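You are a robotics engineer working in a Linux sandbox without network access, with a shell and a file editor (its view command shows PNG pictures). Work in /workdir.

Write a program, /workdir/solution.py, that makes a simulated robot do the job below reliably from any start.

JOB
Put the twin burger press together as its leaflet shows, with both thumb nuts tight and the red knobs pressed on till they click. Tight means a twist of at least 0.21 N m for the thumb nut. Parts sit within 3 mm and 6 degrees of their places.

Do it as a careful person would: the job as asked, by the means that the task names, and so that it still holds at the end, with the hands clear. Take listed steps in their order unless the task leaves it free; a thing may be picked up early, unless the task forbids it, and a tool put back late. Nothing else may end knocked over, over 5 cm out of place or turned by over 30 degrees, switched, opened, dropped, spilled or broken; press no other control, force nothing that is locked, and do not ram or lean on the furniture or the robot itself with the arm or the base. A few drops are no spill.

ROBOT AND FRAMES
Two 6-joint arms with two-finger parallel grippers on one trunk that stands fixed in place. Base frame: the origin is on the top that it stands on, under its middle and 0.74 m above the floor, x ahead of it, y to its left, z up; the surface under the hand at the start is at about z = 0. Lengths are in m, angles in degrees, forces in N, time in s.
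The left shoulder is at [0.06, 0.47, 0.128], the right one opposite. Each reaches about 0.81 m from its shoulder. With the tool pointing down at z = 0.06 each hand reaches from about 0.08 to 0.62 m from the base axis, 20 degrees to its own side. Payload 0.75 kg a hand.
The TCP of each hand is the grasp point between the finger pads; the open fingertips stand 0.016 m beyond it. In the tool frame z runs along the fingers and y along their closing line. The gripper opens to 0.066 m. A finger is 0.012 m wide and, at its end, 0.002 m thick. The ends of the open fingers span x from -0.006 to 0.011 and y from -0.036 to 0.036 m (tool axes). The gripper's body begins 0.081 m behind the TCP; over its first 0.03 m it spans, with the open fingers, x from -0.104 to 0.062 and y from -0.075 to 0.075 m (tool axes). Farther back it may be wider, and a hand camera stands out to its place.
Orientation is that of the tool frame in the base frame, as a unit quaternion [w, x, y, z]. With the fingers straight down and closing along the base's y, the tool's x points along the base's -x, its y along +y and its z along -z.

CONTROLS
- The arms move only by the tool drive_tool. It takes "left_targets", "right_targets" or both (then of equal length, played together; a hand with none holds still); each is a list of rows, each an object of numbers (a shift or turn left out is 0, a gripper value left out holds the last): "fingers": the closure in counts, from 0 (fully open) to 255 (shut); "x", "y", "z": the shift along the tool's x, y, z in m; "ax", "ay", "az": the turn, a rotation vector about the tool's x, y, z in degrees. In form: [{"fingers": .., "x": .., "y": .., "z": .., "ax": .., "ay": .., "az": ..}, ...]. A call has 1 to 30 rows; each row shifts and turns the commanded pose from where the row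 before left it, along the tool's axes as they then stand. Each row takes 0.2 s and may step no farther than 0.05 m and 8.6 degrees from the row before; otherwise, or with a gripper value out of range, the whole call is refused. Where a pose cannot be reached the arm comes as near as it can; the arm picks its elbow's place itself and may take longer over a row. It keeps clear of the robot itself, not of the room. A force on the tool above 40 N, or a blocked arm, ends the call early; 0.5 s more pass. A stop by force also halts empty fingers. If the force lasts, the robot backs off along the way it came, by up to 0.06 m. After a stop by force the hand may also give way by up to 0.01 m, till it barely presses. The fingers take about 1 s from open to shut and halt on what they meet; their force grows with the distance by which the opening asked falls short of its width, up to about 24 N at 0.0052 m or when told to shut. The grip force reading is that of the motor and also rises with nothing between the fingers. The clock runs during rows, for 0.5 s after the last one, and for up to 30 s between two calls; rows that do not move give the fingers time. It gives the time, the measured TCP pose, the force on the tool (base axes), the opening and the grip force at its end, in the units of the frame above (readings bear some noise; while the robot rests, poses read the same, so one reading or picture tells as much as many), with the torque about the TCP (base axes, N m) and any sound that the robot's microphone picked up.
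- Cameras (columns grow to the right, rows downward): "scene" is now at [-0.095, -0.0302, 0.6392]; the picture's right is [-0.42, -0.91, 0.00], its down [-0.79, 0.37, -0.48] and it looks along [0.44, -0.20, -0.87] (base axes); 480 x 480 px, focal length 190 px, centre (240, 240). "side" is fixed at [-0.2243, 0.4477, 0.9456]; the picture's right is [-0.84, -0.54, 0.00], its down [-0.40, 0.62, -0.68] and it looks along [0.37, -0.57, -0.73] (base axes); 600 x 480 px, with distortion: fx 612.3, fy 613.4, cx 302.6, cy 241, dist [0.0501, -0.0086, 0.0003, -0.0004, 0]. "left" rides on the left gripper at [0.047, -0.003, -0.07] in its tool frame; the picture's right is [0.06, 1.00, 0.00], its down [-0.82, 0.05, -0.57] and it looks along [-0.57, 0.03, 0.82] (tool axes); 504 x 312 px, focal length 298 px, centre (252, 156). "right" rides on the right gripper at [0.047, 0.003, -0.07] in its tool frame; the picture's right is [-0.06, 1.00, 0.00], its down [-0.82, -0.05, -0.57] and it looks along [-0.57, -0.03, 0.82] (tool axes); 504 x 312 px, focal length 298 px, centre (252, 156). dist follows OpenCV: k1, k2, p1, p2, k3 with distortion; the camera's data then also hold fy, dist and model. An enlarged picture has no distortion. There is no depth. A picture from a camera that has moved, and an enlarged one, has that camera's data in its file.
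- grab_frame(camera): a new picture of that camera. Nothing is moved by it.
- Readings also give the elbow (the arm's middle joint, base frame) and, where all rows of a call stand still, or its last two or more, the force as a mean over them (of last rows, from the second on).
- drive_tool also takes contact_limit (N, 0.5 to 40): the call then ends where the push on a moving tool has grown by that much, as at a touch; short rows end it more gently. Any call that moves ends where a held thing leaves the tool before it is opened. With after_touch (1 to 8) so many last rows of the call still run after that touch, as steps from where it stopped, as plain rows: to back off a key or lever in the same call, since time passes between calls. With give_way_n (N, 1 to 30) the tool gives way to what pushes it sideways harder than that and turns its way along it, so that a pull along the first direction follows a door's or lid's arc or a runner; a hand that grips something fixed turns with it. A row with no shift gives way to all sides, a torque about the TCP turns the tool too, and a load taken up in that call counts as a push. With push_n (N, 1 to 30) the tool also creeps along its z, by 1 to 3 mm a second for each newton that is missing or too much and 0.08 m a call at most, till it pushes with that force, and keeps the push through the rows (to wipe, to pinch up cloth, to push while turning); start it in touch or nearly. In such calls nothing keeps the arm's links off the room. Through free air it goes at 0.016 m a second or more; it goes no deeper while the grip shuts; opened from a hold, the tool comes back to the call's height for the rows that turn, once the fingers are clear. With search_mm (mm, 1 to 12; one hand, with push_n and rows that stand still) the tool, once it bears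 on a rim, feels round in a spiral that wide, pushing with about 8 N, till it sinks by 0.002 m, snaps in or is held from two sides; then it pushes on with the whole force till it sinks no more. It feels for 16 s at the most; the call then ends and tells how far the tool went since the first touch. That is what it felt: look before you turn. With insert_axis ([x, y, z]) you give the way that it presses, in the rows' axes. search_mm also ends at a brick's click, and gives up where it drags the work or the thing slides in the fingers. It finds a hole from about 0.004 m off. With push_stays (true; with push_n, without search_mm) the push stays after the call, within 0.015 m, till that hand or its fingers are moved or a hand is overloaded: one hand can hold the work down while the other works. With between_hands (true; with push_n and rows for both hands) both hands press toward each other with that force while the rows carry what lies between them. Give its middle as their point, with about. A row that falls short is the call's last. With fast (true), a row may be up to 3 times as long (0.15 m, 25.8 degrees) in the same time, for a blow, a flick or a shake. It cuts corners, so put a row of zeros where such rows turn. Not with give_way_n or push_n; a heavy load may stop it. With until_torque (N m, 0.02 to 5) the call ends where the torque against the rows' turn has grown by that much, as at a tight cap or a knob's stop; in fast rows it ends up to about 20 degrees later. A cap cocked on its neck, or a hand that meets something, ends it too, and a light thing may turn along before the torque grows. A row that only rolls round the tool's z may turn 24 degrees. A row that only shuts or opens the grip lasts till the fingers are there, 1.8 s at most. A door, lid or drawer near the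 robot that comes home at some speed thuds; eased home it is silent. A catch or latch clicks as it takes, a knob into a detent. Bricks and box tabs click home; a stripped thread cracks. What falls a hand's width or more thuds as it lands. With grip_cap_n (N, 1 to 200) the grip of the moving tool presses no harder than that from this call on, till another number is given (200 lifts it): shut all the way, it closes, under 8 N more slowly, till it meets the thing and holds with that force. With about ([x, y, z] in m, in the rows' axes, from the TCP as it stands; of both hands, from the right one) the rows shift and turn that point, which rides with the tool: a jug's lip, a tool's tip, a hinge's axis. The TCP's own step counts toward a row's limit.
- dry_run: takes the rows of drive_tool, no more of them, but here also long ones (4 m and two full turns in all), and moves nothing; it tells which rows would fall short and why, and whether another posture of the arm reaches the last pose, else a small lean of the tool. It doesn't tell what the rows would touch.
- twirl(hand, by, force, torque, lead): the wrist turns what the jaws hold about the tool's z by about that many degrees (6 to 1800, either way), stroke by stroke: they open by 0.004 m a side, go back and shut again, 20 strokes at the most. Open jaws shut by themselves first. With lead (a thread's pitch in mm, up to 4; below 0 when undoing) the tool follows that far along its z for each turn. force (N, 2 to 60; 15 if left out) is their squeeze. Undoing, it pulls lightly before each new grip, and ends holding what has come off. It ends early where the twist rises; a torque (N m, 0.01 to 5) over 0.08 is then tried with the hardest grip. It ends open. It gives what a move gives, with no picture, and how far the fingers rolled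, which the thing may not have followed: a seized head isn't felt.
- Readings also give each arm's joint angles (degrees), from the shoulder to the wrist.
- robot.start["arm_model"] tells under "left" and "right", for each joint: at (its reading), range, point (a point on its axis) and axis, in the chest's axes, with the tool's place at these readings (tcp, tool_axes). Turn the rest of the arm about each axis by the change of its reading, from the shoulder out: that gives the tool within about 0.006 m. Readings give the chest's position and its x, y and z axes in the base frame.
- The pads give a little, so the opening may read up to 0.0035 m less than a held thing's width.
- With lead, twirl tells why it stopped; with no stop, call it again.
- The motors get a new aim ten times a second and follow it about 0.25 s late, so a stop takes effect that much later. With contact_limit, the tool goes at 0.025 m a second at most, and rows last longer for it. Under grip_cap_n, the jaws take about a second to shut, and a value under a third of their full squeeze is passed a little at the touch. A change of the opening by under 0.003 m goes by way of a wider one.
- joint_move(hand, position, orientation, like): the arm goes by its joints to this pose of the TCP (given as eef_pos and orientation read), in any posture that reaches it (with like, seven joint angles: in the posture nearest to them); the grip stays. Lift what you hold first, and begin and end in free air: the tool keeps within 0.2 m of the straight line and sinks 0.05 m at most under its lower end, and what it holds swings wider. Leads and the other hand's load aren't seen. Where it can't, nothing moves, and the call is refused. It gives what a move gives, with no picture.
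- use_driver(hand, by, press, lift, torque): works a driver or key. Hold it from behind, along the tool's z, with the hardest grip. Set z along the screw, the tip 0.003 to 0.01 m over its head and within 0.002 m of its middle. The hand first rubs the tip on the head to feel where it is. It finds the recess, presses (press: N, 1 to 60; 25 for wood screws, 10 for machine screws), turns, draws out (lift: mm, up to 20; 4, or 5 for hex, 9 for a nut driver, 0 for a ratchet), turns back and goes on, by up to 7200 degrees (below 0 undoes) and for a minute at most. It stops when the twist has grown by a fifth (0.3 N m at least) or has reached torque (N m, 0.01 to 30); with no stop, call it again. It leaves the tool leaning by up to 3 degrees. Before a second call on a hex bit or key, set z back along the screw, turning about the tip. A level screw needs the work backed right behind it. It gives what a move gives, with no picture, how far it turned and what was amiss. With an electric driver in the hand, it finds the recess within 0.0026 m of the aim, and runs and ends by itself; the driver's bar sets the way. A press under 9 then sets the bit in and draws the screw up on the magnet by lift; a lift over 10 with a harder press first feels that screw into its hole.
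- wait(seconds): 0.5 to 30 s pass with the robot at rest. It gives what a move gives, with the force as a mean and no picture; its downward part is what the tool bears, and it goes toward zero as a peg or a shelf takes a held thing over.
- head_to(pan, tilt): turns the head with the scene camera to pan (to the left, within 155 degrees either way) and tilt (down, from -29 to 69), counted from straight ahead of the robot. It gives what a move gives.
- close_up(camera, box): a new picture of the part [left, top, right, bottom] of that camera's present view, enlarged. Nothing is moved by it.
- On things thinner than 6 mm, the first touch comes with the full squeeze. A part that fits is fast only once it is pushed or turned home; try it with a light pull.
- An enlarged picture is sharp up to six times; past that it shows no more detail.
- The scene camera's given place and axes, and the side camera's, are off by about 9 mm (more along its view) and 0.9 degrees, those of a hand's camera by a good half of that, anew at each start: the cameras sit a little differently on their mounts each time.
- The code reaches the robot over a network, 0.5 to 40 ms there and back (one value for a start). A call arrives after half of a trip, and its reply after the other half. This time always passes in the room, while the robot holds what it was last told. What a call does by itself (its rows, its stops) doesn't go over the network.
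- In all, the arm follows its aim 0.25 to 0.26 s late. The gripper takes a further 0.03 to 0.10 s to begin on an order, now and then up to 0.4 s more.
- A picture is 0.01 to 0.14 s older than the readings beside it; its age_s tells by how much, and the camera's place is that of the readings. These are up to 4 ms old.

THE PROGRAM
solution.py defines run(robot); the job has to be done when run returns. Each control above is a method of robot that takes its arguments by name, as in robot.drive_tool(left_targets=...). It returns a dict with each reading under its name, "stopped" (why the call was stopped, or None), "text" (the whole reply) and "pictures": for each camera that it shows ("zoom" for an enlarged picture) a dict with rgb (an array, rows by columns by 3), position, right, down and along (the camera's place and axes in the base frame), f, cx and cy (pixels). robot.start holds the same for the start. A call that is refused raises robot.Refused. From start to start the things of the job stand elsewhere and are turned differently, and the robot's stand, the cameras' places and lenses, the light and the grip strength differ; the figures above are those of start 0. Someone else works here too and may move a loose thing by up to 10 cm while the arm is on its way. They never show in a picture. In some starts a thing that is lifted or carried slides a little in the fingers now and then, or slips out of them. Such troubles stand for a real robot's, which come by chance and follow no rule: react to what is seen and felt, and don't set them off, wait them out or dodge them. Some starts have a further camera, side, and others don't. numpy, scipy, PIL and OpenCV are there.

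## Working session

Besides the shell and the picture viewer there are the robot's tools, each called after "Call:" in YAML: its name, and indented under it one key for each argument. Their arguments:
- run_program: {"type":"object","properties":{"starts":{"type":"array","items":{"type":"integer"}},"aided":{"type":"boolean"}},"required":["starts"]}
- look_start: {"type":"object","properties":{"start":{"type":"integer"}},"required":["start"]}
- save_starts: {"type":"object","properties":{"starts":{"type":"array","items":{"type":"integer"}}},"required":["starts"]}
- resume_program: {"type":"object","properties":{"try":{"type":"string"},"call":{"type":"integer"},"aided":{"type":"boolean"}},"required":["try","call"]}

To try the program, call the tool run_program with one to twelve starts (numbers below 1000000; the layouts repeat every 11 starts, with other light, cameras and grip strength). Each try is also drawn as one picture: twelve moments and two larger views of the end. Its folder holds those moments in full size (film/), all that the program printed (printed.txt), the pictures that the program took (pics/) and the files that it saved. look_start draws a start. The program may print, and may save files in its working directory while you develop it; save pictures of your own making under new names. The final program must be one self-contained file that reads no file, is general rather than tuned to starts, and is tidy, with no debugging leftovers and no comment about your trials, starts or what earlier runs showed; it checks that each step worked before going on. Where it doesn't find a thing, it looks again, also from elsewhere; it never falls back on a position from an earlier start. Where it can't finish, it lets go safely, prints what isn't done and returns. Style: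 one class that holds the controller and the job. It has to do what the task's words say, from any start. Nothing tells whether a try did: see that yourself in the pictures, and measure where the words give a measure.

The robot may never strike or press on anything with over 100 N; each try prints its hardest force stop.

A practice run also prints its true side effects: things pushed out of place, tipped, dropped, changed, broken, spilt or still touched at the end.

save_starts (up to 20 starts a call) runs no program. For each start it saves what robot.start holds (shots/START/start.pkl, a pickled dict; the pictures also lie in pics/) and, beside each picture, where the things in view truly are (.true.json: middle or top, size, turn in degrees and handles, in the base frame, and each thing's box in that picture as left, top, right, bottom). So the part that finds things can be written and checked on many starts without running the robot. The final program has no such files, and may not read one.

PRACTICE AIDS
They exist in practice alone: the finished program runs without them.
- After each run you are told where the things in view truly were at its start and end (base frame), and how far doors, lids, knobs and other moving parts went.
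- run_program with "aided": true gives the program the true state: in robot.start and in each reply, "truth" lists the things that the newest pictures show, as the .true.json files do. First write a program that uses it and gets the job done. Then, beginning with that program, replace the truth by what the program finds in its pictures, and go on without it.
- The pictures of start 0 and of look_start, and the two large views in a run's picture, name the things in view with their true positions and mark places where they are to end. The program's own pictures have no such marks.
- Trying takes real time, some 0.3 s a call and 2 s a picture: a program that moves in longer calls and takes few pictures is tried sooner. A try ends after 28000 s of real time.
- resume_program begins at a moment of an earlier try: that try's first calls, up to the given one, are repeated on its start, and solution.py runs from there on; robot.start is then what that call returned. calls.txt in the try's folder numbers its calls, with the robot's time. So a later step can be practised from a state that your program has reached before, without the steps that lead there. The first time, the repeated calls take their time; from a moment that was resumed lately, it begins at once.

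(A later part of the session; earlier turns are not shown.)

```bash
cd /workdir; cat runs/009_start7/log.txt | cut -c1-190 | head -330
```

```text
   0    0.0  >> survey
   1    2.4   move 7 to [ 340. -440.  270.] err [ 0.4  0.6 -2.2] dq [ 0.26  0.2   0.23 -0.2  -0.18  0.35] F [-0.5 -0.2 -2.2]
   9    3.4   fit#1 base 0.79 at [ 322.7 -250.7    0. ] d [-2.1 -0.3  0. ] tilt [ 0. -0.]
   9    3.4   fit#2 bridge 0.98 at [ 220.8 -235.6    0. ] d [-2.3 -0.6  0. ] tilt [-0.  0.]
   9    3.4   fit#3 plunger 0.74 at [ 440.4 -475.6    0. ] d [ 2.7 -2.   0. ] tilt [-0. -0.]
   9    3.4   fit#4 plunger 0.71 at [ 538.8 -501.7   -0. ] d [-7.7  5.7 -0. ] tilt [0. 0.]
   9    3.4   fit#5 disc 0.74 at [254.9 -65.8  -0. ] d [ 2.3 -3.6 -0. ] tilt [ 0. -0.]
   9    3.4   fit#6 disc 0.91 at [376.4  70.6  -0. ] d [-3.2 -4.6 -0. ] tilt [-0. -0.]
   9    3.4   fit#7 ring 0.89 at [  90.3 -193.9    0. ] d [2.  0.1 0. ] tilt [-0.  0.]
   9    3.4   fit#8 ring 0.77 at [ 434.7 -185.3    0. ] d [-4.3  0.2  0. ] tilt [-0. -0.]
   9    3.4   fit#9 nut 0.91 at [ 239.3 -430.9   -0. ] d [ 2.4  2.2 -0. ] tilt [ 0. -0.]
   9    3.4   fit#10 nut 0.89 at [ 450.1 -343.6   -0. ] d [-1.7  1.2 -0. ] tilt [ 0. -0.]
   9    3.4   fit#11 knob 0.96 at [ 435.5 -280.6   -0. ] d [-3.   1.1 -0. ] tilt [-0.  0.]
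   9    3.4   fit#12 knob 0.96 at [ 269.7 -574.7   -0. ] d [ 1.5  2.6 -0. ] tilt [-0.  0.]
   9    3.4  >> calibrate
  10    8.7   grip 24 -> 24.4
  13   10.3   grip 66 -> 65.3
  15   10.3   fit#13 fingers 0.95 at [ 340.7 -438.9  270.1] d [-0.  0. -0.] tilt [0.1 0.1] in hand [0. 0. 0.]
  16   10.3   choose q [ 42.8   2.   89.1  -0.   88.9 143.2] lean 0 room 8.17
  17   17.2   move 28 to [ 331.3 -218.7  220. ] err [-0.5  0.5 -1.2] dq [ 0.3   0.09  0.12 -0.34 -0.08 -0.02] F [-1.8 -1.7 -1.8]
  20   17.2   choose q [ 56.3  -6.5 101.1 -10.   84.9  87.6] lean 10 room 7.16
  21   21.1   move 13 to [ 269.9 -217.6  211.6] err [ 0.7 -0.6 -1.4] dq [ 0.01  0.36 -0.1  -0.29  0.31  0.4 ] F [2.8 2.8 1.4]
  24   21.1   choose q [39.6  4.1 86.5  0.  99.4  0. ] lean 10 room 7.54
  25   26.1   move 19 to [ 326.7 -249.3  222.7] err [ 1.6 -0.   2.4] dq [-0.36 -0.27 -0.2   0.33 -0.28 -0.5 ] F [-1.8 -1.6 -2.5]
  28   26.1   choose q [ 39.6 -33.9 128.6  -0.   65.3   0. ] lean 20 room 1.93
  29   29.2   move 10 to [ 252.3 -310.8  197.6] err [-2.1 -1.1  1. ] dq [ 0.31 -0.61  0.2  -0.25  0.26  0.21] F [2.3 1.4 1.9]
  32   29.2   choose q [ 45.1  -0.1  91.8  -9.   92.7 -64.6] lean 10 room 8.54
  33   33.4   move 15 to [ 325.1 -248.8  222.7] err [ 0.5  1.  -3.4] dq [ 0.    0.45  0.11  0.1  -0.21  0.15] F [-1.  -1.   0.1]
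  36   33.4   choose q [  36.4    2.    89.1    0.    88.9 -143.2] lean 0 room 8.94
  37   37.9   move 17 to [ 357.6 -250.4  220. ] err [ 1.2 -0.5  1.1] dq [-0.22  0.09 -0.32  0.09  0.16 -0.27] F [-2.9 -1.1 -1.3]
  39   37.9   fit#14 base 0.89 at [ 305.5 -261.1   -0. ] d [-20.1 -10.9  -0. ] tilt [-0. -0.]
  39   37.9   fit#15 base 0.90 at [ 303.9 -260.5   -0. ] d [-1.6  0.6 -0. ] tilt [-0.  -0.1]
  39   37.9  >> fit_part ring 1
  39   37.9   >> take ring
  40   37.9    choose q [37.4 25.9 92.1 -0.  62.   0. ] lean 0 room 1.63
  41   41.1    grip 66 -> 65.3
  43   48.5    move 29 to [ 417.3 -197.2  103. ] err [ 0.9 -0.8  0.1] dq [-0.2   0.08 -0.14  0.1   0.13 -0.37] F [-1.1 -1.2  0.8]
  45   48.5    fit#16 ring 0.94 at [ 415.7 -201.9   -0. ] d [ 0.7 -2.9  0. ] tilt [ 0. -0.]
  46   51.2    move 8 to [ 418.1 -200.1   60. ] err [-0.2 -0.7 -0.2] dq [-0.03 -0.1   0.21 -0.05 -0.14  0.48] F [0.8 0.3 1.5]
  48   51.2    fit#17 ring 0.98 at [ 415.6 -202.2    0. ] d [-0.  -0.3  0. ] tilt [ 0. -0.]
  49   52.4    grip 66 -> 65.3
  50   53.5    move 1 to [ 418.  -200.4   58.9] err [-1.  -0.5 -0.8] dq [ 0.01  0.02  0.14  0.02  0.08 -0.26] F [0.3 1.1 2. ]
  51   54.8    move 1 to [ 417.9 -200.3   58.1] err [-0.9  0.5 -1. ] dq [ 0.17  0.19 -0.11 -0.14  0.24  0.46] F [-0.6  0.3  0.7]
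  52   55.9    move 1 to [ 418.  -200.3   57.2] err [-0.1 -0.4 -0.3] dq [-0.01 -0.06  0.17 -0.06 -0.17 -0.14] F [-1.3 -0.5  0.8]
  53   58.2    move 7 to [ 418.  -200.4   34. ] err [3.3 0.2 2.6] dq [-0.21  0.08 -0.7  -0.05  0.36 -0.27] F [0.7 1.1 1.4]
  54   60.4    move 6 to [ 418.  -200.4   31. ] err [-0.9 -0.3 -1. ] dq [ 0.03 -0.16  0.49  0.02 -0.51  0.1 ] F [ 0.2 -0.2  0.6]
  55   62.0    grip 0 -> 58.7
  56   64.4    move 7 to [ 416.9 -200.8   64.8] err [-0.8  0.3 -7.9] dq [ 0.07  1.07 -0.09  0.04 -0.09  0.34] F [-0.1 -0.6 -2.2]
  57   64.4    fit#18 ring 0.94 at [ 414.  -202.2   27.1] d [-0.1 -0.2 -0. ] tilt [0.9 0. ] in hand [ 2.3 -0.1 29.9]
  57   64.4   >> insert ring 1
  58   64.4    choose q [ 44.3   8.2 116.2   0.1  55.9 103.3] lean 0 room 0.87
  60   72.1    move 30 to [ 309.2 -226.6   87.9] err [-0.2  0.5  6.1] dq [ 0.01 -1.24  0.31  0.13 -0.35 -0.34] F [-1.6 -2.4 -0.8]
  61   72.1    fit#19 ring 0.95 at [ 308.  -223.7   64.1] d [ 0.  0. -0.] tilt [-0.6 -1. ] in hand [ 2.3 -0.1 29.9]
  61   72.1    fit#20 base 0.87 at [ 304.1 -260.8   -0. ] d [ 0.2 -0.3 -0. ] tilt [-0.  -0.1]
  62   74.4    move 6 to [ 309.3 -227.    64.9] err [0.8 1.7 0.5] dq [ 0.26  0.46 -0.74 -0.31  0.67  0.23] F [0.1 1.3 0.5]
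  63   74.4    fit#21 ring 0.92 at [ 308.7 -223.7   35.5] d [-0.  -0.1 -0.1] tilt [0.1 0.4] in hand [ 2.3 -0.2 30. ]
  63   74.4    fit#22 base 0.89 at [ 304.1 -260.8   -0. ] d [-0. -0.  0.] tilt [-0.  -0.1]
  64   76.7    move 6 to [ 309.3 -227.    56. ] err [ 0.3 -2.1 -0.6] dq [-0.31  0.    0.14  0.04  0.11 -0.15] F [ 0.  -0.1  0.6]
  65   77.9    move 1 to [ 309.3 -227.    55.4] err [ 0.4  0.2 -0.5] dq [-0.03  0.04  0.06  0.02 -0.24 -0.06] F [ 0.5 -0.1  1.5]
  66   79.0    move 1 to [ 309.4 -227.1   54.9] err [-0.   0.4 -0.2] dq [-0.01  0.01  0.04  0.13 -0.14  0.29] F [-0.4  0.2  0.7]
  67   80.2    move 1 to [ 309.3 -227.1   54.7] err [-0.2 -0.1 -0.3] dq [ 0.06 -0.06  0.15 -0.12 -0.19  0.1 ] F [-0.6  1.5  0.5]
  68   82.5    move 7 to [ 309.3 -227.    45.5] err [0.5 0.3 1.3] dq [-0.1   0.03 -0.33  0.15  0.44 -0.4 ] F [-1.  -0.1  8.7]
  68   82.5    miss [0.5 1.3 0.2]
  69   82.5    fit#23 ring 0.94 at [ 308.5 -224.8   16.9] d [ 0.1 -0.   0.1] tilt [ 0.  -0.2] in hand [ 2.3 -0.1 29.9]
  69   82.5    fit#24 base 0.86 at [ 303.9 -260.9   -0. ] d [-0.2 -0.1  0. ] tilt [ 0.  -0.1]
  69   82.5    miss [ 0.8 -0.2  0.1]
  69   82.5   >> let_go ring base
  70   84.1    grip 60 -> 60.1
  71   86.8    move 9 to [ 309.6 -227.5   96.8] err [-0.6 -0.8 -3.8] dq [ 0.02  0.39  0.3  -0.09 -0.26 -0.1 ] F [ 0.4 -0.7 -1.5]
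  73   86.8   fit#25 ring 0.98 at [ 307.5 -225.4   17.1] d [-0.3 -0.3  0. ] tilt [ 0.1 -0.1]
  73   86.8  >> fit_part ring -1
  73   86.8   >> take ring
  74   86.8    choose q [ 87.8  -1.9 133.4  -0.   48.5   0. ] lean 0 room 2.57
  75   88.2    grip 66 -> 66.0
  77   96.5    move 25 to [  70.7 -196.1  103. ] err [-0.7 -0.4 -0.2] dq [ 0.33 -0.15  0.19 -0.28 -0.17  0.38] F [-0.7  1.9 -0.9]
  79   96.5    fit#26 ring 0.85 at [  72.7 -193.4   -0. ] d [ 2.2  5.7 -0. ] tilt [-0. -0.]
  80   99.3    move 8 to [  72.8 -190.4   60. ] err [ 2.1 -2.   0.9] dq [-0.44 -0.53  0.38 -0.01  0.02 -0.05] F [0.3 0.1 1.6]
  82   99.3    fit#27 ring 0.99 at [  72.5 -193.9   -0. ] d [-0.1 -0.5  0. ] tilt [-0.1 -0. ]
  83  100.4    grip 66 -> 66.0
  84  101.6    move 1 to [  72.7 -191.1   60.3] err [-0.4 -1.6 -1.7] dq [ 0.13  0.25  0.11 -0.11  0.18  0.04] F [0.6 0.3 1.6]
  85  102.7    move 1 to [  72.7 -191.1   58.7] err [ 0.8  1.  -0.2] dq [-0.18  0.1  -0.07  0.04 -0.21  0.02] F [1.  0.9 1.1]
  86  103.8    move 1 to [  72.7 -191.    58.4] err [-0.5 -0.1 -0.8] dq [ 0.04 -0.05  0.24  0.11 -0.4  -0.14] F [1.1 0.5 0.4]
  87  106.2    move 7 to [  72.7 -190.9   34. ] err [0.8 0.5 1.2] dq [-0.03 -0.1  -0.19 -0.22  0.26 -0.05] F [-0.4  0.5  2. ]
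  88  108.1    move 5 to [  72.7 -190.9   31. ] err [-1.7  0.1  0.2] dq [ 0.48  0.13 -0.22 -0.23  0.35  0.93] F [0.3 0.1 1.4]
  89  109.8    grip 0 -> 58.7
  90  112.2    move 7 to [  70.6 -190.7   65.9] err [-0.5  0.7 -0.3] dq [-0.04 -0.03  0.1   0.26 -0.38 -0.32] F [-0.4 -0.4 -3.1]
  91  112.2    fit#28 ring 0.97 at [  70.  -193.2   35. ] d [ 0.2 -0.4  0.4] tilt [ 0.1 -0.6] in hand [ 3.3 -0.2 30.6]
  91  112.2   >> insert ring -1
  92  112.2    choose q [ 35.9   0.4 126.5   0.1  53.6  -5.5] lean 1 room 0.91
  93  116.8    move 17 to [ 302.5 -294.1   88.4] err [0.2 2.1 3.8] dq [-0.36 -0.25 -0.53  1.11  0.57 -1.31] F [-0.2 -0.1  1.3]
  94  116.8    fit#29 ring 0.93 at [ 299.9 -294.1   61.7] d [-0.  -0.1  0. ] tilt [ 0.4 -0.7] in hand [ 3.3 -0.2 30.5]
  94  116.8    fit#30 base 0.93 at [ 303.6 -260.6   -0. ] d [-0.1  0.1  0. ] tilt [ 0.  -0.1]
  95  119.1    move 6 to [ 302.3 -294.2   65.4] err [-0.7 -1.  -0.1] dq [ 0.15 -0.2   0.25 -0.41 -0.07  0.6 ] F [-1.2 -0.4  1.1]
  96  119.1    fit#31 ring 0.89 at [ 299.  -297.7   34.8] d [-0. -0. -0.] tilt [-0.1  0.1] in hand [ 3.4 -0.2 30.6]
  96  119.1    fit#32 base 0.86 at [ 303.6 -260.7   -0. ] d [ 0. -0.  0.] tilt [ 0.  -0.1]
  97  121.2    move 5 to [ 302.3 -294.1   56.5] err [ 2.  -0.8 -0.1] dq [-0.23  0.02 -0.   -0.23 -0.34 -0.2 ] F [-0.2  0.   1.9]
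  98  122.3    move 1 to [ 302.3 -294.1   56.3] err [-1.7 -0.1 -1.3] dq [0.04 0.16 0.12 0.23 0.13 0.27] F [ 0.9  0.5 -0.2]
  99  123.5    move 1 to [ 302.3 -294.1   55. ] err [ 0.5  0.7 -0.7] dq [ 0.06  0.13  0.   -0.01 -0.28 -0.1 ] F [-0.5  0.4  0. ]
 100  124.6    move 1 to [ 302.4 -294.1   54.4] err [ 0.  -0.1 -0.2] dq [-0.04 -0.05  0.11  0.04 -0.17  0.03] F [0.6 0.2 0.8]
 101  127.0    move 7 to [ 302.3 -294.1   46. ] err [0.8 0.4 1.4] dq [-0.05  0.11 -0.46  0.02  0.57  0.03] F [-1.3 -0.4  3.9]
 101  127.0    miss [0.8 1.4 0.2]
 102  127.0    fit#33 ring 0.99 at [ 300.3 -296.2   17. ] d [-0.1 -0.   0.2] tilt [ 0.  -0.4] in hand [ 3.5 -0.2 30.4]
 102  127.0    fit#34 base 0.88 at [ 303.5 -260.7   -0. ] d [-0.1 -0.   0. ] tilt [ 0.  -0.1]
 102  127.0    miss [0.9 0.1 0.3]
 102  127.0   >> let_go ring base
 103  128.6    grip 60 -> 60.1
 104  131.3    move 9 to [ 303.3 -293.3   98.9] err [-1.6  0.4 -1.1] dq [ 0.21 -0.18  0.43  0.08 -0.39  0.11] F [ 0.   0.8 -3.1]
 106  131.3   fit#35 ring 0.98 at [ 299.8 -295.9   16.7] d [ 0.2  0.7 -0.2] tilt [ 0.1 -0.1]
 106  131.3  >> fit_part disc 1
 106  131.3   >> take disc
 107  131.3    choose q [65.7 24.9 96.1  0.  59.  -0. ] lean 0 room 1.80
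 108  132.5    grip 66 -> 66.0
 109  136.3    move 14 to [240.4 -71.4  81. ] err [ 2.6  1.3 -3.1] dq [ 0.06  0.84 -0.67 -0.72  0.19  0.45] F [-1.6 -3.5 -0.8]
 111  136.3    fit#36 disc 0.99 at [240.1 -73.5   0. ] d [1.  0.6 0. ] tilt [ 0. -0.]
 112  138.8    move 7 to [241.4 -70.8  38. ] err [ 0.5 -1.6  2.4] dq [-0.25 -0.38  0.11  0.26  0.31 -0.66] F [0.7 0.5 1.3]
 114  138.8    fit#37 disc 0.94 at [240.1 -73.4   0. ] d [0.  0.1 0. ] tilt [0. 0.]
 115  139.9    grip 66 -> 66.0
 116  141.1    move 1 to [241.4 -70.8  40. ] err [-1.5 -0.8 -1.2] dq [0.11 0.13 0.04 0.05 0.27 0.3 ] F [ 0.2 -0.9  0.7]
 117  142.2    move 1 to [241.4 -70.8  38.8] err [-0.2  0.2 -0.4] dq [ 0.05 -0.02  0.11 -0.05 -0.2   0.27] F [ 0.5 -0.5  1. ]
 118  144.3    move 6 to [241.4 -70.7  23.2] err [ 2.1 -0.2 -0.3] dq [-0.17 -0.05  0.15 -0.23 -0.43 -0.4 ] F [0.1 0.  1.4]
 119  146.1    move 4 to [241.4 -70.7  20.2] err [-1.7  0.8  1.4] dq [ 0.21 -0.2   0.04  0.07  0.03  0.23] F [-0.8 -0.3  0.9]
 120  147.4    grip 0 -> 50.8
 121  149.8    move 7 to [239.  -70.   54.9] err [-1.7 -1.1 -7.5] dq [ 0.12  0.9   0.14  0.06 -0.08  0.02] F [ 0.3 -0.2 -2.3]
 123  149.8    fit#38 disc 0.99 at [236.1 -74.2  27.3] d [ 0.1 -0.5 -0.2] tilt [0.3 0.7] in hand [ 3.  -0.3 20.2]
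 123  149.8   >> insert disc 1
 124  149.8    choose q [ 44.7   6.7 114.    0.2  59.6  -4.7] lean 0 room 0.22
 125  154.4    move 17 to [ 309.4 -222.5  104.2] err [1.  0.1 7.4] dq [-0.2  -1.16 -0.06  0.19 -0.02 -0.46] F [-2.  -1.8 -1.2]
 127  154.4    fit#39 disc 0.96 at [ 308.8 -224.4   91. ] d [-0.   0.1 -0.4] tilt [-1.4 -2.4] in hand [ 2.9 -0.2 20.6]
 127  154.4    fit#40 base 0.88 at [ 303.8 -260.5   -0. ] d [ 0.3  0.1 -0. ] tilt [ 0.  -0.1]
 128  156.8    move 6 to [ 310.  -222.1   81.6] err [-0.5  0.6  1.1] dq [ 0.22 -0.12 -0.08 -0.18  0.16  0.24] F [ 0.5 -0.2  1.9]
 130  156.8    fit#41 disc 0.99 at [ 307.3 -224.4   62.5] d [-0.1 -0.1  0.3] tilt [0.3 0.1] in hand [ 3.  -0.2 20.3]
 130  156.8    fit#42 base 0.93 at [ 303.8 -260.4   -0. ] d [0.  0.1 0. ] tilt [ 0.  -0.1]
 131  159.2    move 6 to [ 310.1 -221.9   72.3] err [-0.2  0.6 -0. ] dq [ 0.15  0.06 -0.08 -0.12  0.04  0.09] F [0.2 1.2 1.9]
 132  160.3    move 1 to [ 310.  -221.9   72.3] err [ 1.  -1.9 -1.4] dq [-0.43  0.04  0.25  0.2  -0.28 -0.44] F [-0.2 -0.8  0.4]
 133  161.5    move 1 to [ 310.  -221.9   70.9] err [-0.1 -0.4 -0.1] dq [-0.03  0.04 -0.03 -0.01  0.14 -0.04] F [ 0.2 -1.   0.4]
 134  162.6    move 1 to [ 310.2 -222.1   70.8] err [-0.4 -0.2 -0.2] dq [ 0.03  0.01  0.03  0.    0.06 -0.02] F [-0.5 -1.4  0.5]
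 135  163.8    move 1 to [ 310.  -221.9   70.6] err [-0.7  0.2 -0.3] dq [ 0.1   0.04  0.01 -0.    0.06  0.1 ] F [-1.  -2.5 -0.3]
 136  164.9    move 1 to [ 310.1 -221.9   70.3] err [-0.5  0.2 -0.7] dq [ 0.09  0.24 -0.16 -0.03  0.27  0.09] F [-0.6 -1.2 -0.1]
 137  166.9    move 5 to [ 310.  -221.9   64.8] err [1.  1.1 2.5] dq [ 0.08 -0.25 -0.21 -0.14  0.02  0.1 ] F [-0.6 -0.1  0.9]
 137  166.9    miss [1.7 2.5 0.5]
 139  166.9    fit#43 disc 1.00 at [ 309.1 -223.5   47.2] d [-0.  -0.   0.1] tilt [-0.2 -0.1] in hand [ 3.1 -0.2 20.2]
 139  166.9    fit#44 base 0.95 at [ 304.  -260.3   -0. ] d [0.1 0.1 0. ] tilt [ 0.  -0.1]
 139  166.9    miss [1.6 1.5 0.2]
 140  168.9    move 4 to [ 310.2 -221.9   81.2] err [ 0.5  0.9 -5.2] dq [-0.11  0.64  0.27  0.3  -0.91  0.05] F [ 0.   1.2 -1.9]
 142  168.9    fit#45 disc 0.98 at [ 308.6 -223.7   55.8] d [-0.  0. -0.] tilt [ 0.1 -0.3] in hand [ 3.1 -0.2 20.2]
 142  168.9    fit#46 base 0.94 at [ 304.  -260.2   -0. ] d [0.  0.1 0. ] tilt [ 0.  -0.1]
 143  170.9    move 4 to [ 310.3 -221.8   72.2] err [-0.5 -0.4  1.5] dq [ 0.12 -0.22 -0.03 -0.2   0.3   0.35] F [0.9 0.7 0.4]
 144  172.1    move 1 to [ 310.2 -221.8   73.7] err [-0.6 -0.5 -0.2] dq [ 0.01 -0.02  0.07  0.    0.11  0.01] F [0.2 1.1 1. ]
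 145  173.2    move 1 to [ 310.1 -221.8   73.5] err [-0.5 -0.6 -0.2] dq [-0.01  0.01  0.03  0.    0.18 -0.01] F [-0.6  0.2 -0.2]
 146  174.3    move 1 to [ 310.2 -221.8   73.3] err [ 0.4 -0.2 -0.2] dq [ 0.   -0.    0.05 -0.14 -0.14  0.32] F [0.5 0.1 1.1]
 147  175.5    move 1 to [ 310.2 -221.8   73.1] err [ 0.1  0.  -0. ] dq [-0.1   0.04 -0.05  0.19  0.04 -0.62] F [-1.4 -1.4 -0.1]
 148  176.6    move 1 to [ 310.2 -221.8   73.1] err [ 0. -0.  0.] dq [-0.02  0.06 -0.08  0.04  0.13 -0.15] F [-0.8 -0.8 -1.1]
 149  179.0    move 7 to [ 310.3 -221.8   64.7] err [1.2 1.9 3.6] dq [ 0.16 -0.17 -0.56 -0.18  0.41  0.31] F [0.  0.4 1.4]
 149  179.0    miss [2.3 3.5 0.4]
 151  179.0    fit#47 disc 1.00 at [ 309.5 -222.7   48.2] d [ 0. -0.  0.] tilt [-0.2 -0.2] in hand [ 3.1 -0.2 20.2]
 151  179.0    fit#48 base 0.96 at [ 303.9 -260.2   -0. ] d [-0.1  0.   0. ] tilt [ 0.  -0.1]
 151  179.0    miss [2.5 2.8 0.2]
 152  181.0    move 4 to [ 310.2 -221.8   81.2] err [-0.6 -0.4 -4.3] dq [-0.18  0.12  0.77  0.43 -1.15 -0.42] F [ 0.7  0.  -1.9]
 154  181.0    fit#49 disc 0.99 at [ 307.6 -224.7   56.6] d [ 0.1  0.1 -0.2] tilt [-0.2 -0.8] in hand [ 3.  -0.2 20.3]
< truncated lines 160-182 >
...  204.0    move 8 to [366.1  53.3  38.7] err [-1.7  0.8  1. ] dq [ 0.16  0.39 -1.    0.04  1.08  0.19] F [-3.2 -4.6  0.9]
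 175  204.0    fit#55 disc 0.98 at [367.5  57.2  -0. ] d [0. 0. 0.] tilt [0. 0.]
 176  205.1    grip 66 -> 66.0
 177  206.2    move 1 to [366.2  53.4  39.7] err [ 2.4  0.8 -0.3] dq [-0.13  0.3  -0.48 -0.08 -0.12 -0.19] F [-2.6 -4.2  0.3]
 178  207.3    move 1 to [366.2  53.4  39. ] err [ 1.3  1.3 -0.2] dq [-0.19  0.17 -0.23  0.49 -0.31 -0.38] F [0.7 1.1 1. ]
 179  208.5    move 1 to [366.6  53.3  38.5] err [-2.1 -0.5 -0.5] dq [ 0.23 -0.05  0.14 -0.26  0.28  0.81] F [-1.5 -2.   0.4]
 180  209.6    move 1 to [366.3  53.4  38.3] err [ 0.2 -0.9 -4.6] dq [-0.1  -0.01  0.89  0.13 -0.86 -0.57] F [ 0.6 -0.2 -0.5]
 181  210.8    move 1 to [366.3  53.4  33.9] err [-0.4 -0.5 -0.3] dq [ 0.04 -0.01  0.06 -0.09  0.12  0.14] F [-1.4 -2.  -0.8]
 182  212.5    move 4 to [367.2  56.2  24.2] err [-0.2 -0.8  5.6] dq [ 0.06 -0.55 -0.03 -0.27  0.54  0.16] F [1.4 2.1 0.8]
 183  214.9    move 7 to [367.4  56.8  21.3] err [-1.9  0.4 -1.2] dq [ 0.06  0.13 -0.04  0.36  0.18 -0.5 ] F [0.2 1.4 1. ]
 184  216.5    grip 0 -> 50.8
 185  218.8    move 7 to [363.3  50.2  53.4] err [  0.   -0.8 -10.7] dq [-0.02  0.84  0.4  -0.05 -0.62  0.32] F [ 3.5  5.8 -1.7]
 187  218.8    fit#56 disc 0.98 at [363.5  50.   23.5] d [ 0.2  0.  -0. ] tilt [0.4 0.2] in hand [ 3.1 -0.2 19. ]
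 187  218.8   >> set_aside disc
 188  218.8    choose q [ 62.6  37.3  75.3  -8.9  75.3 134.9] lean 12 room 1.61
 190  226.6    move 30 to [307.1 -57.8  44.2] err [-0.6 -1.3  2.1] dq [ 0.13 -0.67  0.78 -0.35 -0.42  0.45] F [ 0.9  2.5 -1.3]
 192  226.6    fit#57 disc 1.00 at [306.8 -59.8  27. ] d [-0.   0.  -0.1] tilt [-0.4  0. ] in hand [ 3.2 -0.2 19.1]
 193  229.2    move 7 to [307.1 -57.9  23.3] err [2.4 1.6 9.4] dq [-0.27 -0.75 -0.67  0.29  0.64 -0.33] F [0.8 1.  0.6]
 194  232.1    move 10 to [307.1 -57.9  17.8] err [1.1 1.5 1.3] dq [ 0.02  0.09 -0.44 -0.11  0.12  0.13] F [0. 1. 8.]
 194  232.1    >> let_go disc None
 195  233.3     grip 60 -> 59.7
 196  235.8     move 8 to [307.8 -57.2  57.6] err [ -4.6  -0.8 -10.6] dq [ 0.31  0.74  0.87  0.3  -0.7   0.02] F [ 0.3  0.4 -2.2]
 196  235.8   >> take disc
 197  235.8    choose q [59.  33.  82.1 -0.  64.9  0. ] lean 0 room 1.80
 198  237.0    grip 66 -> 65.7
 199  243.4    move 27 to [309.9 -54.4  81. ] err [ 1.6 -1.3  0.6] dq [-0.07 -0.09  0.04 -0.43  0.05  0.15] F [ 0.8  2.2 -0.6]
 201  243.4    fit#58 disc 1.00 at [307.7 -57.7   0. ] d [-0.7 -0.7  0. ] tilt [0. 0.]
 202  246.2    move 8 to [309.3 -55.1  38. ] err [2.9 0.6 7.7] dq [-0.34 -0.86 -0.08  0.23 -0.08 -0.61] F [0.6 1.3 1.1]
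 204  246.2    fit#59 disc 0.98 at [307.7 -57.7  -0. ] d [-0. -0. -0.] tilt [0. 0.]
 205  247.3    grip 66 -> 65.7
 206  248.4    move 1 to [309.2 -55.2  45.4] err [-2.8 -0.  -2.3] dq [ 0.28  0.28 -0.02  0.02  0.33  0.62] F [-1.4 -2.4 -0.5]
 207  249.6    move 1 to [309.3 -55.2  43.2] err [ 0.2 -1.2 -0.3] dq [-0.1  -0.01  0.08  0.02  0.15 -0.39] F [-2.  -2.3  0.8]
 208  250.7    move 1 to [309.3 -55.2  42.8] err [-0.3 -0.2 -0.2] dq [-0.    0.18 -0.28  0.04  0.44  0.23] F [-2.1 -3.2  0.3]
 209  252.9    move 6 to [309.2 -55.1  23.2] err [2.4 2.4 3.4] dq [-0.01 -0.3  -0.17 -0.26 -0.51  0.28] F [0.5 0.9 1.9]
 210  255.0    move 6 to [309.2 -55.1  20.2] err [-0.8  0.3 -0.8] dq [ 0.01 -0.13  0.39  0.25 -0.52 -0.64] F [-0.2  0.   0.8]
 211  256.4    grip 0 -> 50.8
 212  258.7    move 7 to [308.2 -55.1  54.2] err [-1.5  0.5 -8.3] dq [ 0.24  1.28 -0.5  -0.14  0.38  0.57] F [ 0.7 -0.2 -3.1]
 214  258.7    fit#60 disc 1.00 at [305.3 -57.5  26.5] d [ 0.1 -0.3 -0.3] tilt [-0.1  0.9] in hand [ 2.8 -0.3 19.4]
 214  258.7   >> insert disc -1
 215  258.7    choose q [ 35.6  -1.9 125.2   0.8  56.9   2.1] lean 1 room 0.18
 216  263.7    move 19 to [ 302.1 -294.   103.3] err [-1.7  0.3  5.9] dq [ 0.03 -1.69  0.63  0.36 -0.49  0.06] F [0.2 0.9 1.3]
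 218  263.7    fit#61 disc 0.95 at [ 298.3 -294.9   89.5] d [-0.1  0.  -0.2] tilt [-1.3 -1.8] in hand [ 2.9 -0.2 19.6]
 218  263.7    fit#62 base 0.88 at [ 304.  -259.8   -0. ] d [ 0.1  0.1 -0. ] tilt [ 0.  -0.1]
 219  266.1    move 6 to [ 302.4 -293.9   80.5] err [ 0.7 -0.4 -0.7] dq [ 0.03  0.11  0.02 -0.29 -0.16  0.07] F [ 0.4 -1.1  1.6]
 221  266.1    fit#63 disc 0.98 at [ 300.5 -296.    60.2] d [-0.   0.1  0. ] tilt [-0.1 -1.1] in hand [ 2.8 -0.1 19.6]
 221  266.1    fit#64 base 0.93 at [ 303.9 -259.8   -0. ] d [-0.1 -0.   0. ] tilt [ 0.  -0.1]
 222  268.4    move 5 to [ 302.3 -293.6   71.4] err [0.  0.6 0.1] dq [-0.05  0.03 -0.05  0.24 -0.02 -0.25] F [ 0.5 -0.9  1.3]
 223  269.5    move 1 to [ 302.4 -293.7   71.5] err [-1.1 -0.9 -1.1] dq [ 0.07  0.21  0.   -0.15  0.35  0.05] F [-1.1 -1.   0.3]
 224  270.6    move 1 to [ 302.5 -293.7   70.4] err [-0.8 -1.3  0.1] dq [-0.01 -0.04  0.04 -0.18  0.35  0.55] F [-1.2 -1.3  0.7]
 225  271.8    move 1 to [ 302.3 -293.6   70.4] err [-0.6  1.4 -0.3] dq [ 0.24  0.02  0.03  0.07 -0.16 -0.06] F [0.  0.  1.2]
 226  272.9    move 1 to [ 302.4 -293.6   70.2] err [ 0.6 -0.4 -0.2] dq [-0.16  0.09 -0.06  0.06 -0.   -0.49] F [ 0.4 -0.1  0.5]
 227  274.1    move 1 to [ 302.4 -293.6   70. ] err [ 0.2 -0.2 -0.2] dq [-0.12 -0.04  0.1   0.13 -0.18 -0.2 ] F [0.3 0.6 0.1]
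 228  276.0    move 5 to [ 302.3 -293.6   63.9] err [1.4 1.1 2.5] dq [ 0.04 -0.25 -0.28 -0.04  0.09  0.59] F [ 1.2 -1.   2. ]
 228  276.0    miss [1.9 2.5 0.5]
 230  276.0    fit#65 disc 1.00 at [ 301.2 -294.4   46.9] d [ 0.  -0.1 -0. ] tilt [-0.4 -0.4] in hand [ 2.8 -0.1 19.6]
 230  276.0    fit#66 base 0.91 at [ 304.  -259.9   -0. ] d [ 0.1 -0.1 -0. ] tilt [ 0.  -0.1]
 230  276.0    miss [1.8 1.6 0.5]
 231  278.0    move 4 to [ 302.5 -293.7   80.5] err [-1.  -0.2 -2.6] dq [-0.09  0.1   0.45  0.29 -0.58 -0.68] F [-0.3  1.5 -2.4]
 233  278.0    fit#67 disc 0.96 at [ 299.8 -295.2   58.4] d [0.9 0.6 0.1] tilt [ 0.3 -0.2] in hand [ 1.8 -0.1 19.5]
 233  278.0    fit#68 base 0.91 at [ 304.  -259.9   -0. ] d [-0.1 -0.  -0. ] tilt [ 0.  -0.1]
 234  280.2    move 5 to [ 301.5 -294.4   71.4] err [ 0.7 -0.7  2. ] dq [-0.06 -0.13 -0.29 -0.23  0.5   0.48] F [-0.2 -0.5  1.6]
 235  281.4    move 1 to [ 301.6 -294.2   73.4] err [-0.1 -0.3 -0.3] dq [-0.05  0.05  0.01  0.04  0.04  0.04] F [-1.  -0.4  1.5]
 236  283.7    move 7 to [ 301.5 -294.4   63.9] err [0.1 2.1 0.6] dq [ 0.31  0.03 -0.17 -0.02 -0.07 -0.15] F [-0.6 -1.1  8.1]
 236  283.7    miss [2.1 0.6 0.2]
 238  283.7    fit#69 disc 1.00 at [ 300.  -293.7   45.1] d [ 0.  -0.   0.1] tilt [ 0.3 -0.5] in hand [ 1.8 -0.1 19.5]
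 238  283.7    fit#70 base 0.90 at [ 303.9 -260.    -0. ] d [-0.1 -0.1 -0. ] tilt [ 0.  -0.1]
 238  283.7    miss [ 2.2 -0.3  0.4]
 239  285.8    move 4 to [ 301.2 -294.3   80.4] err [-1.  -0.8 -2.5] dq [-0.12  0.22  0.3   0.2  -0.22 -0.17] F [-0.1 -0.1 -2.7]
 241  285.8    fit#71 disc 0.96 at [ 298.5 -296.5   58.4] d [-0.   0.1 -0. ] tilt [0.3 0.1] in hand [ 1.7 -0.  19.5]
 241  285.8    fit#72 base 0.91 at [ 303.8 -260.1   -0. ] d [-0.1 -0.1 -0. ] tilt [ 0.  -0.1]
 242  288.0    move 5 to [ 301.1 -294.6   71.4] err [1.3 0.2 2.3] dq [ 0.09 -0.03 -0.47 -0.35  0.52  0.32] F [-0.2  0.9  1.5]
 243  289.1    move 1 to [ 301.2 -294.4   73.7] err [-0.  -0.8 -1.9] dq [-0.15  0.    0.42  0.06 -0.62 -0.2 ] F [ 0.8  0.6 -0.6]
 244  290.3    move 1 to [ 301.1 -294.5   71.7] err [-0.1 -0.6 -0.5] dq [-0.1   0.1  -0.01  0.05  0.12 -0.15] F [-0.8 -1.5  0.6]
 245  291.4    move 1 to [ 301.1 -294.5   71.3] err [-0.2 -0.7 -0.1] dq [-0.08  0.    0.02  0.    0.12 -0.11] F [-0.2 -0.5  0.6]
 246  292.6    move 1 to [ 301.1 -294.5   71.2] err [-0.6  0.9 -0.2] dq [ 0.39  0.1  -0.06 -0.32  0.07  0.43] F [ 0.4 -0.6  0.3]
 247  293.7    move 1 to [ 301.1 -294.4   70.9] err [-0.6  0.8 -0.1] dq [ 0.19  0.01  0.01  0.   -0.02  0.06] F [-1.1 -0.1  0.3]
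 248  295.9    move 6 to [ 301.1 -294.6   63.9] err [ 0.1 -0.3  1.8] dq [-0.39 -0.48  0.17  0.57 -0.13 -0.43] F [0.4 0.5 1.5]
 248  295.9    miss [0.2 1.7 0.7]
 250  295.9    fit#73 disc 0.95 at [ 299.8 -296.    46.3] d [ 0.  -0.   0.1] tilt [ 0.3 -0.4] in hand [ 1.7 -0.1 19.4]
 250  295.9    fit#74 base 0.92 at [ 303.7 -260.1   -0. ] d [-0.1 -0.  -0. ] tilt [ 0.  -0.1]
 250  295.9    miss [0.2 0.9 0.4]
 250  295.9   >> let_go disc base
 251  297.3    grip 60 -> 59.7
 252  299.8    move 8 to [ 301.1 -295.2  105.5] err [ 0.7 -0.  -0.2] dq [-0.02 -0.01  0.06 -0.1  -0.24  0.13] F [ 0.4  0.2 -2.4]
 254  299.8   fit#75 disc 0.96 at [ 299.1 -295.3   17.7] d [-0.4  0.6  0.8] tilt [ 0.1 -0.5]
 254  299.8  >> fit_part plunger 1
 254  299.8   >> take plunger
 255  299.8    choose q [ -3.1   6.3 111.    0.   62.7  -0. ] lean 0 room 3.21
 256  301.0    grip 66 -> 65.7
 257  304.6    move 13 to [ 418.1 -489.6  166. ] err [-1.3  2.4  2. ] dq [ 0.08 -0.24 -0.1   0.54  0.49 -0.21] F [-3.   0.1 -1.1]
 259  304.6    fit#76 plunger 0.91 at [ 411.8 -490.9   -0. ] d [-3.4 -1.5 -0. ] tilt [-0. -0.]
 260  307.4    move 8 to [ 414.8 -491.1  123. ] err [-0.6 -4.1  1.1] dq [-0.61 -0.06 -0.16 -0.09  0.34 -0.47] F [-0.4 -0.6  0.5]
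 262  307.4    fit#77 plunger 0.92 at [ 411.6 -490.9   -0. ] d [-0.2 -0.   0. ] tilt [ 0. -0.]
 263  308.9    grip 30 -> 29.7
 264  310.0    move 1 to [ 414.6 -491.   122.7] err [ 0.4  2.7 -0. ] dq [ 0.46 -0.14  0.18 -0.04 -0.33  0.54] F [ 0.3 -0.3  0.8]
 265  311.2    move 1 to [ 414.6 -491.   122.7] err [ 0.  -0.9 -1. ] dq [-0.1   0.13  0.03 -0.08 -0.07 -0.47] F [-0.4  0.5  0.7]
 266  312.3    move 1 to [ 414.6 -491.   121.7] err [-0.4 -0.3 -0.4] dq [-0.11  0.01  0.06  0.11  0.03 -0.09] F [ 0.4 -0.3  0.8]
 267  315.2    move 10 to [ 414.6 -491.1   85. ] err [0.9 2.7 0.7] dq [ 0.35  0.11 -0.3   0.19  0.26 -0.09] F [0.2 0.1 1.7]
 268  317.2    move 5 to [ 414.6 -491.1   82. ] err [-0.6 -2.1  0.3] dq [-0.32 -0.05  0.01 -0.03  0.12  0.1 ] F [-0.3 -0.2  0.4]
 269  318.5    grip 0 -> 10.9
 270  320.9    move 7 to [ 414.1 -493.4  117.1] err [-1.9 -1.1 -4.9] dq [-0.16  0.23  0.71 -0.07 -0.59  0.11] F [ 0.5 -0.5 -3.1]
 272  320.9    fit#78 plunger 0.88 at [ 409.1 -494.3   29.9] d [-0.   0.2 -0.2] tilt [ 0.2 -0.1] in hand [ 2.5  0.2 82.3]
 272  320.9   >> insert plunger 1
 273  320.9    choose q [ 44.1   2.2 110.5   0.4  67.3 124.3] lean 0 room 2.84
 274  327.8    move 28 to [ 308.7 -227.2  166.4] err [0.7 1.8 2.3] dq [ 0.5   0.07 -0.52 -0.65  0.18  0.67] F [ 0.3 -0.5 -0.3]
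 277  327.8    fit#79 plunger 0.85 at [ 309.5 -222.9   86.5] d [-0.1 -0.   0.1] tilt [-0.5  0.3] in hand [ 2.5  0.1 82.2]
 277  327.8    fit#80 base 0.83 at [ 304.1 -259.9   -0. ] d [0.2 0.2 0. ] tilt [ 0.  -0.1]
 278  330.3    move 6 to [ 309.  -227.3  143.2] err [ 0.1 -0.2  1.1] dq [-0.08 -0.12 -0.07  0.07  0.1  -0.35] F [ 0.  -0.2  0. ]
 280  330.3    fit#81 plunger 0.84 at [ 308.4 -224.2   62.3] d [-0.   0.1  0.1] tilt [ 0.  -0.3] in hand [ 2.6  0.1 82.1]
 280  330.3    fit#82 base 0.85 at [ 304.1 -259.8   -0. ] d [-0.  0. -0.] tilt [ 0.  -0.1]
 281  332.7    move 6 to [ 309.  -227.3  134.2] err [ 0.9 -0.1 -0.1] dq [ 0.09  0.15 -0.17 -0.37  0.08  0.18] F [-0.1 -0.1  0.1]
 282  333.8    move 1 to [ 308.8 -226.7  134.1] err [-0.   0.2 -0.5] dq [-0.02  0.05  0.05  0.09 -0.11  0.43] F [ 0.9 -0.2  0.1]
 283  334.9    move 1 to [ 309.  -226.7  133.6] err [-0.5 -0.5 -0.5] dq [ 0.01  0.05  0.03 -0.01  0.17  0.01] F [-0.9  0.3 -0.3]
 284  336.1    move 1 to [ 308.9 -226.8  133.1] err [-0.5 -0.6 -0.8] dq [-0.03  0.03  0.12  0.02  0.05 -0.62] F [-0.8 -0.4 -0.1]
 285  337.2    move 1 to [ 309.  -226.9  132.3] err [ 0.9  0.2 -0.8] dq [-0.03  0.01  0.14 -0.1  -0.43  0.52] F [-1.3 -0.4 -0.9]
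 286  338.4    move 1 to [ 308.8 -226.8  131.6] err [-0.7  0.9 -0.3] dq [ 0.19 -0.04  0.1  -0.01 -0.19 -0.01] F [ 0.3  0.  -0.4]
 287  340.5    move 6 to [ 309.  -227.2  124.2] err [-0.1  0.5  3.3] dq [-0.02 -0.16 -0.47  0.18  0.64 -0.23] F [-0.1  0.   1. ]
 287  340.5    miss [0.8 3.3 0.2]
 289  340.5    fit#83 plunger 0.88 at [ 308.  -223.6   45.4] d [-0.  -0.   0.1] tilt [ 0.2 -0.2] in hand [ 2.6  0.1 82. ]
 289  340.5    fit#84 base 0.92 at [ 304.1 -260.2   -0. ] d [ 0.  -0.3 -0. ] tilt [ 0.  -0.1]
 289  340.5    miss [ 1.  18.2  0.2]
 290  342.5    move 4 to [ 309.  -227.6  143.1] err [ 0.6 -0.5 -4.3] dq [-0.12  0.39  0.4  -0.01 -0.57 -0.14] F [-0.2  0.5 -3.6]
 292  342.5    fit#85 plunger 0.87 at [ 308.6 -225.2   56.8] d [-0.1  0.   0.1] tilt [0.2 0.1] in hand [ 2.6  0.  82. ]
 292  342.5    fit#86 base 0.83 at [ 304.  -260.2   -0. ] d [-0.1 -0.  -0. ] tilt [ 0.  -0.1]
 293  344.5    move 4 to [ 309.  -227.7  134. ] err [-0.6  0.3  0.6] dq [ 0.21 -0.08 -0.03 -0.21  0.1   0.22] F [ 0.4  0.5 -0.4]
 294  345.6    move 1 to [ 308.7 -227.5  134.6] err [-0.  -0.2 -0.3] dq [-0.02  0.02  0.04  0.01 -0.01 -0.03] F [0.7 0.1 1.7]
 295  348.2    move 8 to [ 309.  -227.6  124. ] err [0.8 0.1 3.3] dq [-0.15 -0.29 -0.31  0.12  0.3   0.04] F [-0.2  0.6  1. ]
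 295  348.2    miss [1.1 3.3 0.3]
 297  348.2    fit#87 plunger 0.85 at [ 309.2 -224.    45.2] d [ 0.  -0.  -0.1] tilt [-0.1 -0.5] in hand [ 2.6  0.  82.1]
 297  348.2    fit#88 base 0.94 at [ 303.9 -260.3   -0. ] d [-0.2 -0.2 -0. ] tilt [ 0.  -0.1]
 297  348.2    miss [ 1.3 18.2  0.4]
 298  350.2    move 4 to [ 308.8 -227.8  143.1] err [ 0.1  0.4 -2.9] dq [-0.05  0.31  0.21  0.15 -0.37  0.01] F [ 0.3  0.  -3.5]
 300  350.2    fit#89 plunger 0.86 at [ 307.9 -224.3   58.3] d [-0.  -0.   0.1] tilt [ 0.2 -0.1] in hand [ 2.6 -0.  82. ]
 300  350.2    fit#90 base 0.91 at [ 303.9 -260.4   -0. ] d [-0. -0. -0.] tilt [ 0.  -0.1]
 301  352.2    move 4 to [ 308.7 -227.9  134.1] err [-0.5 -0.2  2.5] dq [ 0.04 -0.28 -0.15 -0.01  0.36 -0.09] F [1.3 0.3 1.4]
 302  353.3    move 1 to [ 308.6 -228.   136.5] err [-0.1 -0.5 -0.8] dq [-0.03  0.17 -0.06 -0.03  0.2   0.07] F [0.3 0.5 0.6]
 303  354.4    move 1 to [ 308.7 -227.8  135.8] err [-0.6  0.5 -0.4] dq [ 0.25 -0.05  0.14 -0.22 -0.18 -0.02] F [-1.   0.   0.6]
 304  355.6    move 1 to [ 308.4 -227.7  135.4] err [ 0.5 -0.8 -0.3] dq [-0.08 -0.02  0.08 -0.12 -0.07 -0.13] F [0.5 0.6 0. ]
 305  356.7    move 1 to [ 308.2 -227.7  135.1] err [ 0.5 -0.9 -0.5] dq [-0.22  0.06  0.02  0.11  0.04 -0.18] F [-0.2  0.5  0.2]
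 306  357.9    move 1 to [ 308.4 -227.7  134.6] err [-0.1 -0.4 -0.3] dq [-0.04  0.02  0.04 -0.    0.05  0.03] F [-0.1 -1.  -0.4]
 307  360.4    move 8 to [ 308.7 -227.8  124.1] err [0.5 1.7 4. ] dq [-0.12 -0.35 -0.37  0.47  0.13 -0.06] F [-0.5  0.   1.4]
 307  360.4    miss [2.8 4.  0.7]
 309  360.4    fit#91 plunger 0.84 at [ 308.8 -222.    46. ] d [ 0.  -0.1 -0.1] tilt [-0.1 -0.9] in hand [ 2.5  0.  82.2]
 309  360.4    fit#92 base 0.90 at [ 303.7 -260.    -0. ] d [-0.1  0.3  0. ] tilt [ 0.  -0.1]
 309  360.4    miss [ 2.5 18.9  0.8]
 310  362.4    move 4 to [ 308.6 -227.4  143.2] err [ 0.2  1.4 -6.1] dq [ 0.25  0.65  0.43 -0.19 -0.91  0.46] F [ 0.6  0.5 -3.5]
 312  362.4    fit#93 plunger 0.87 at [ 308.1 -223.3   55.1] d [-0.1  0.   0.1] tilt [0.  0.2] in hand [ 2.5 -0.1 82. ]
 312  362.4    fit#94 base 0.91 at [ 303.8 -260.    -0. ] d [0.1 0.  0. ] tilt [ 0.  -0.1]
 313  364.4    move 4 to [ 308.6 -227.5  134.1] err [-0.3 -0.8  1.5] dq [ 0.   -0.18 -0.09 -0.13  0.34 -0.4 ] F [ 2.5  2.7 -1. ]
```

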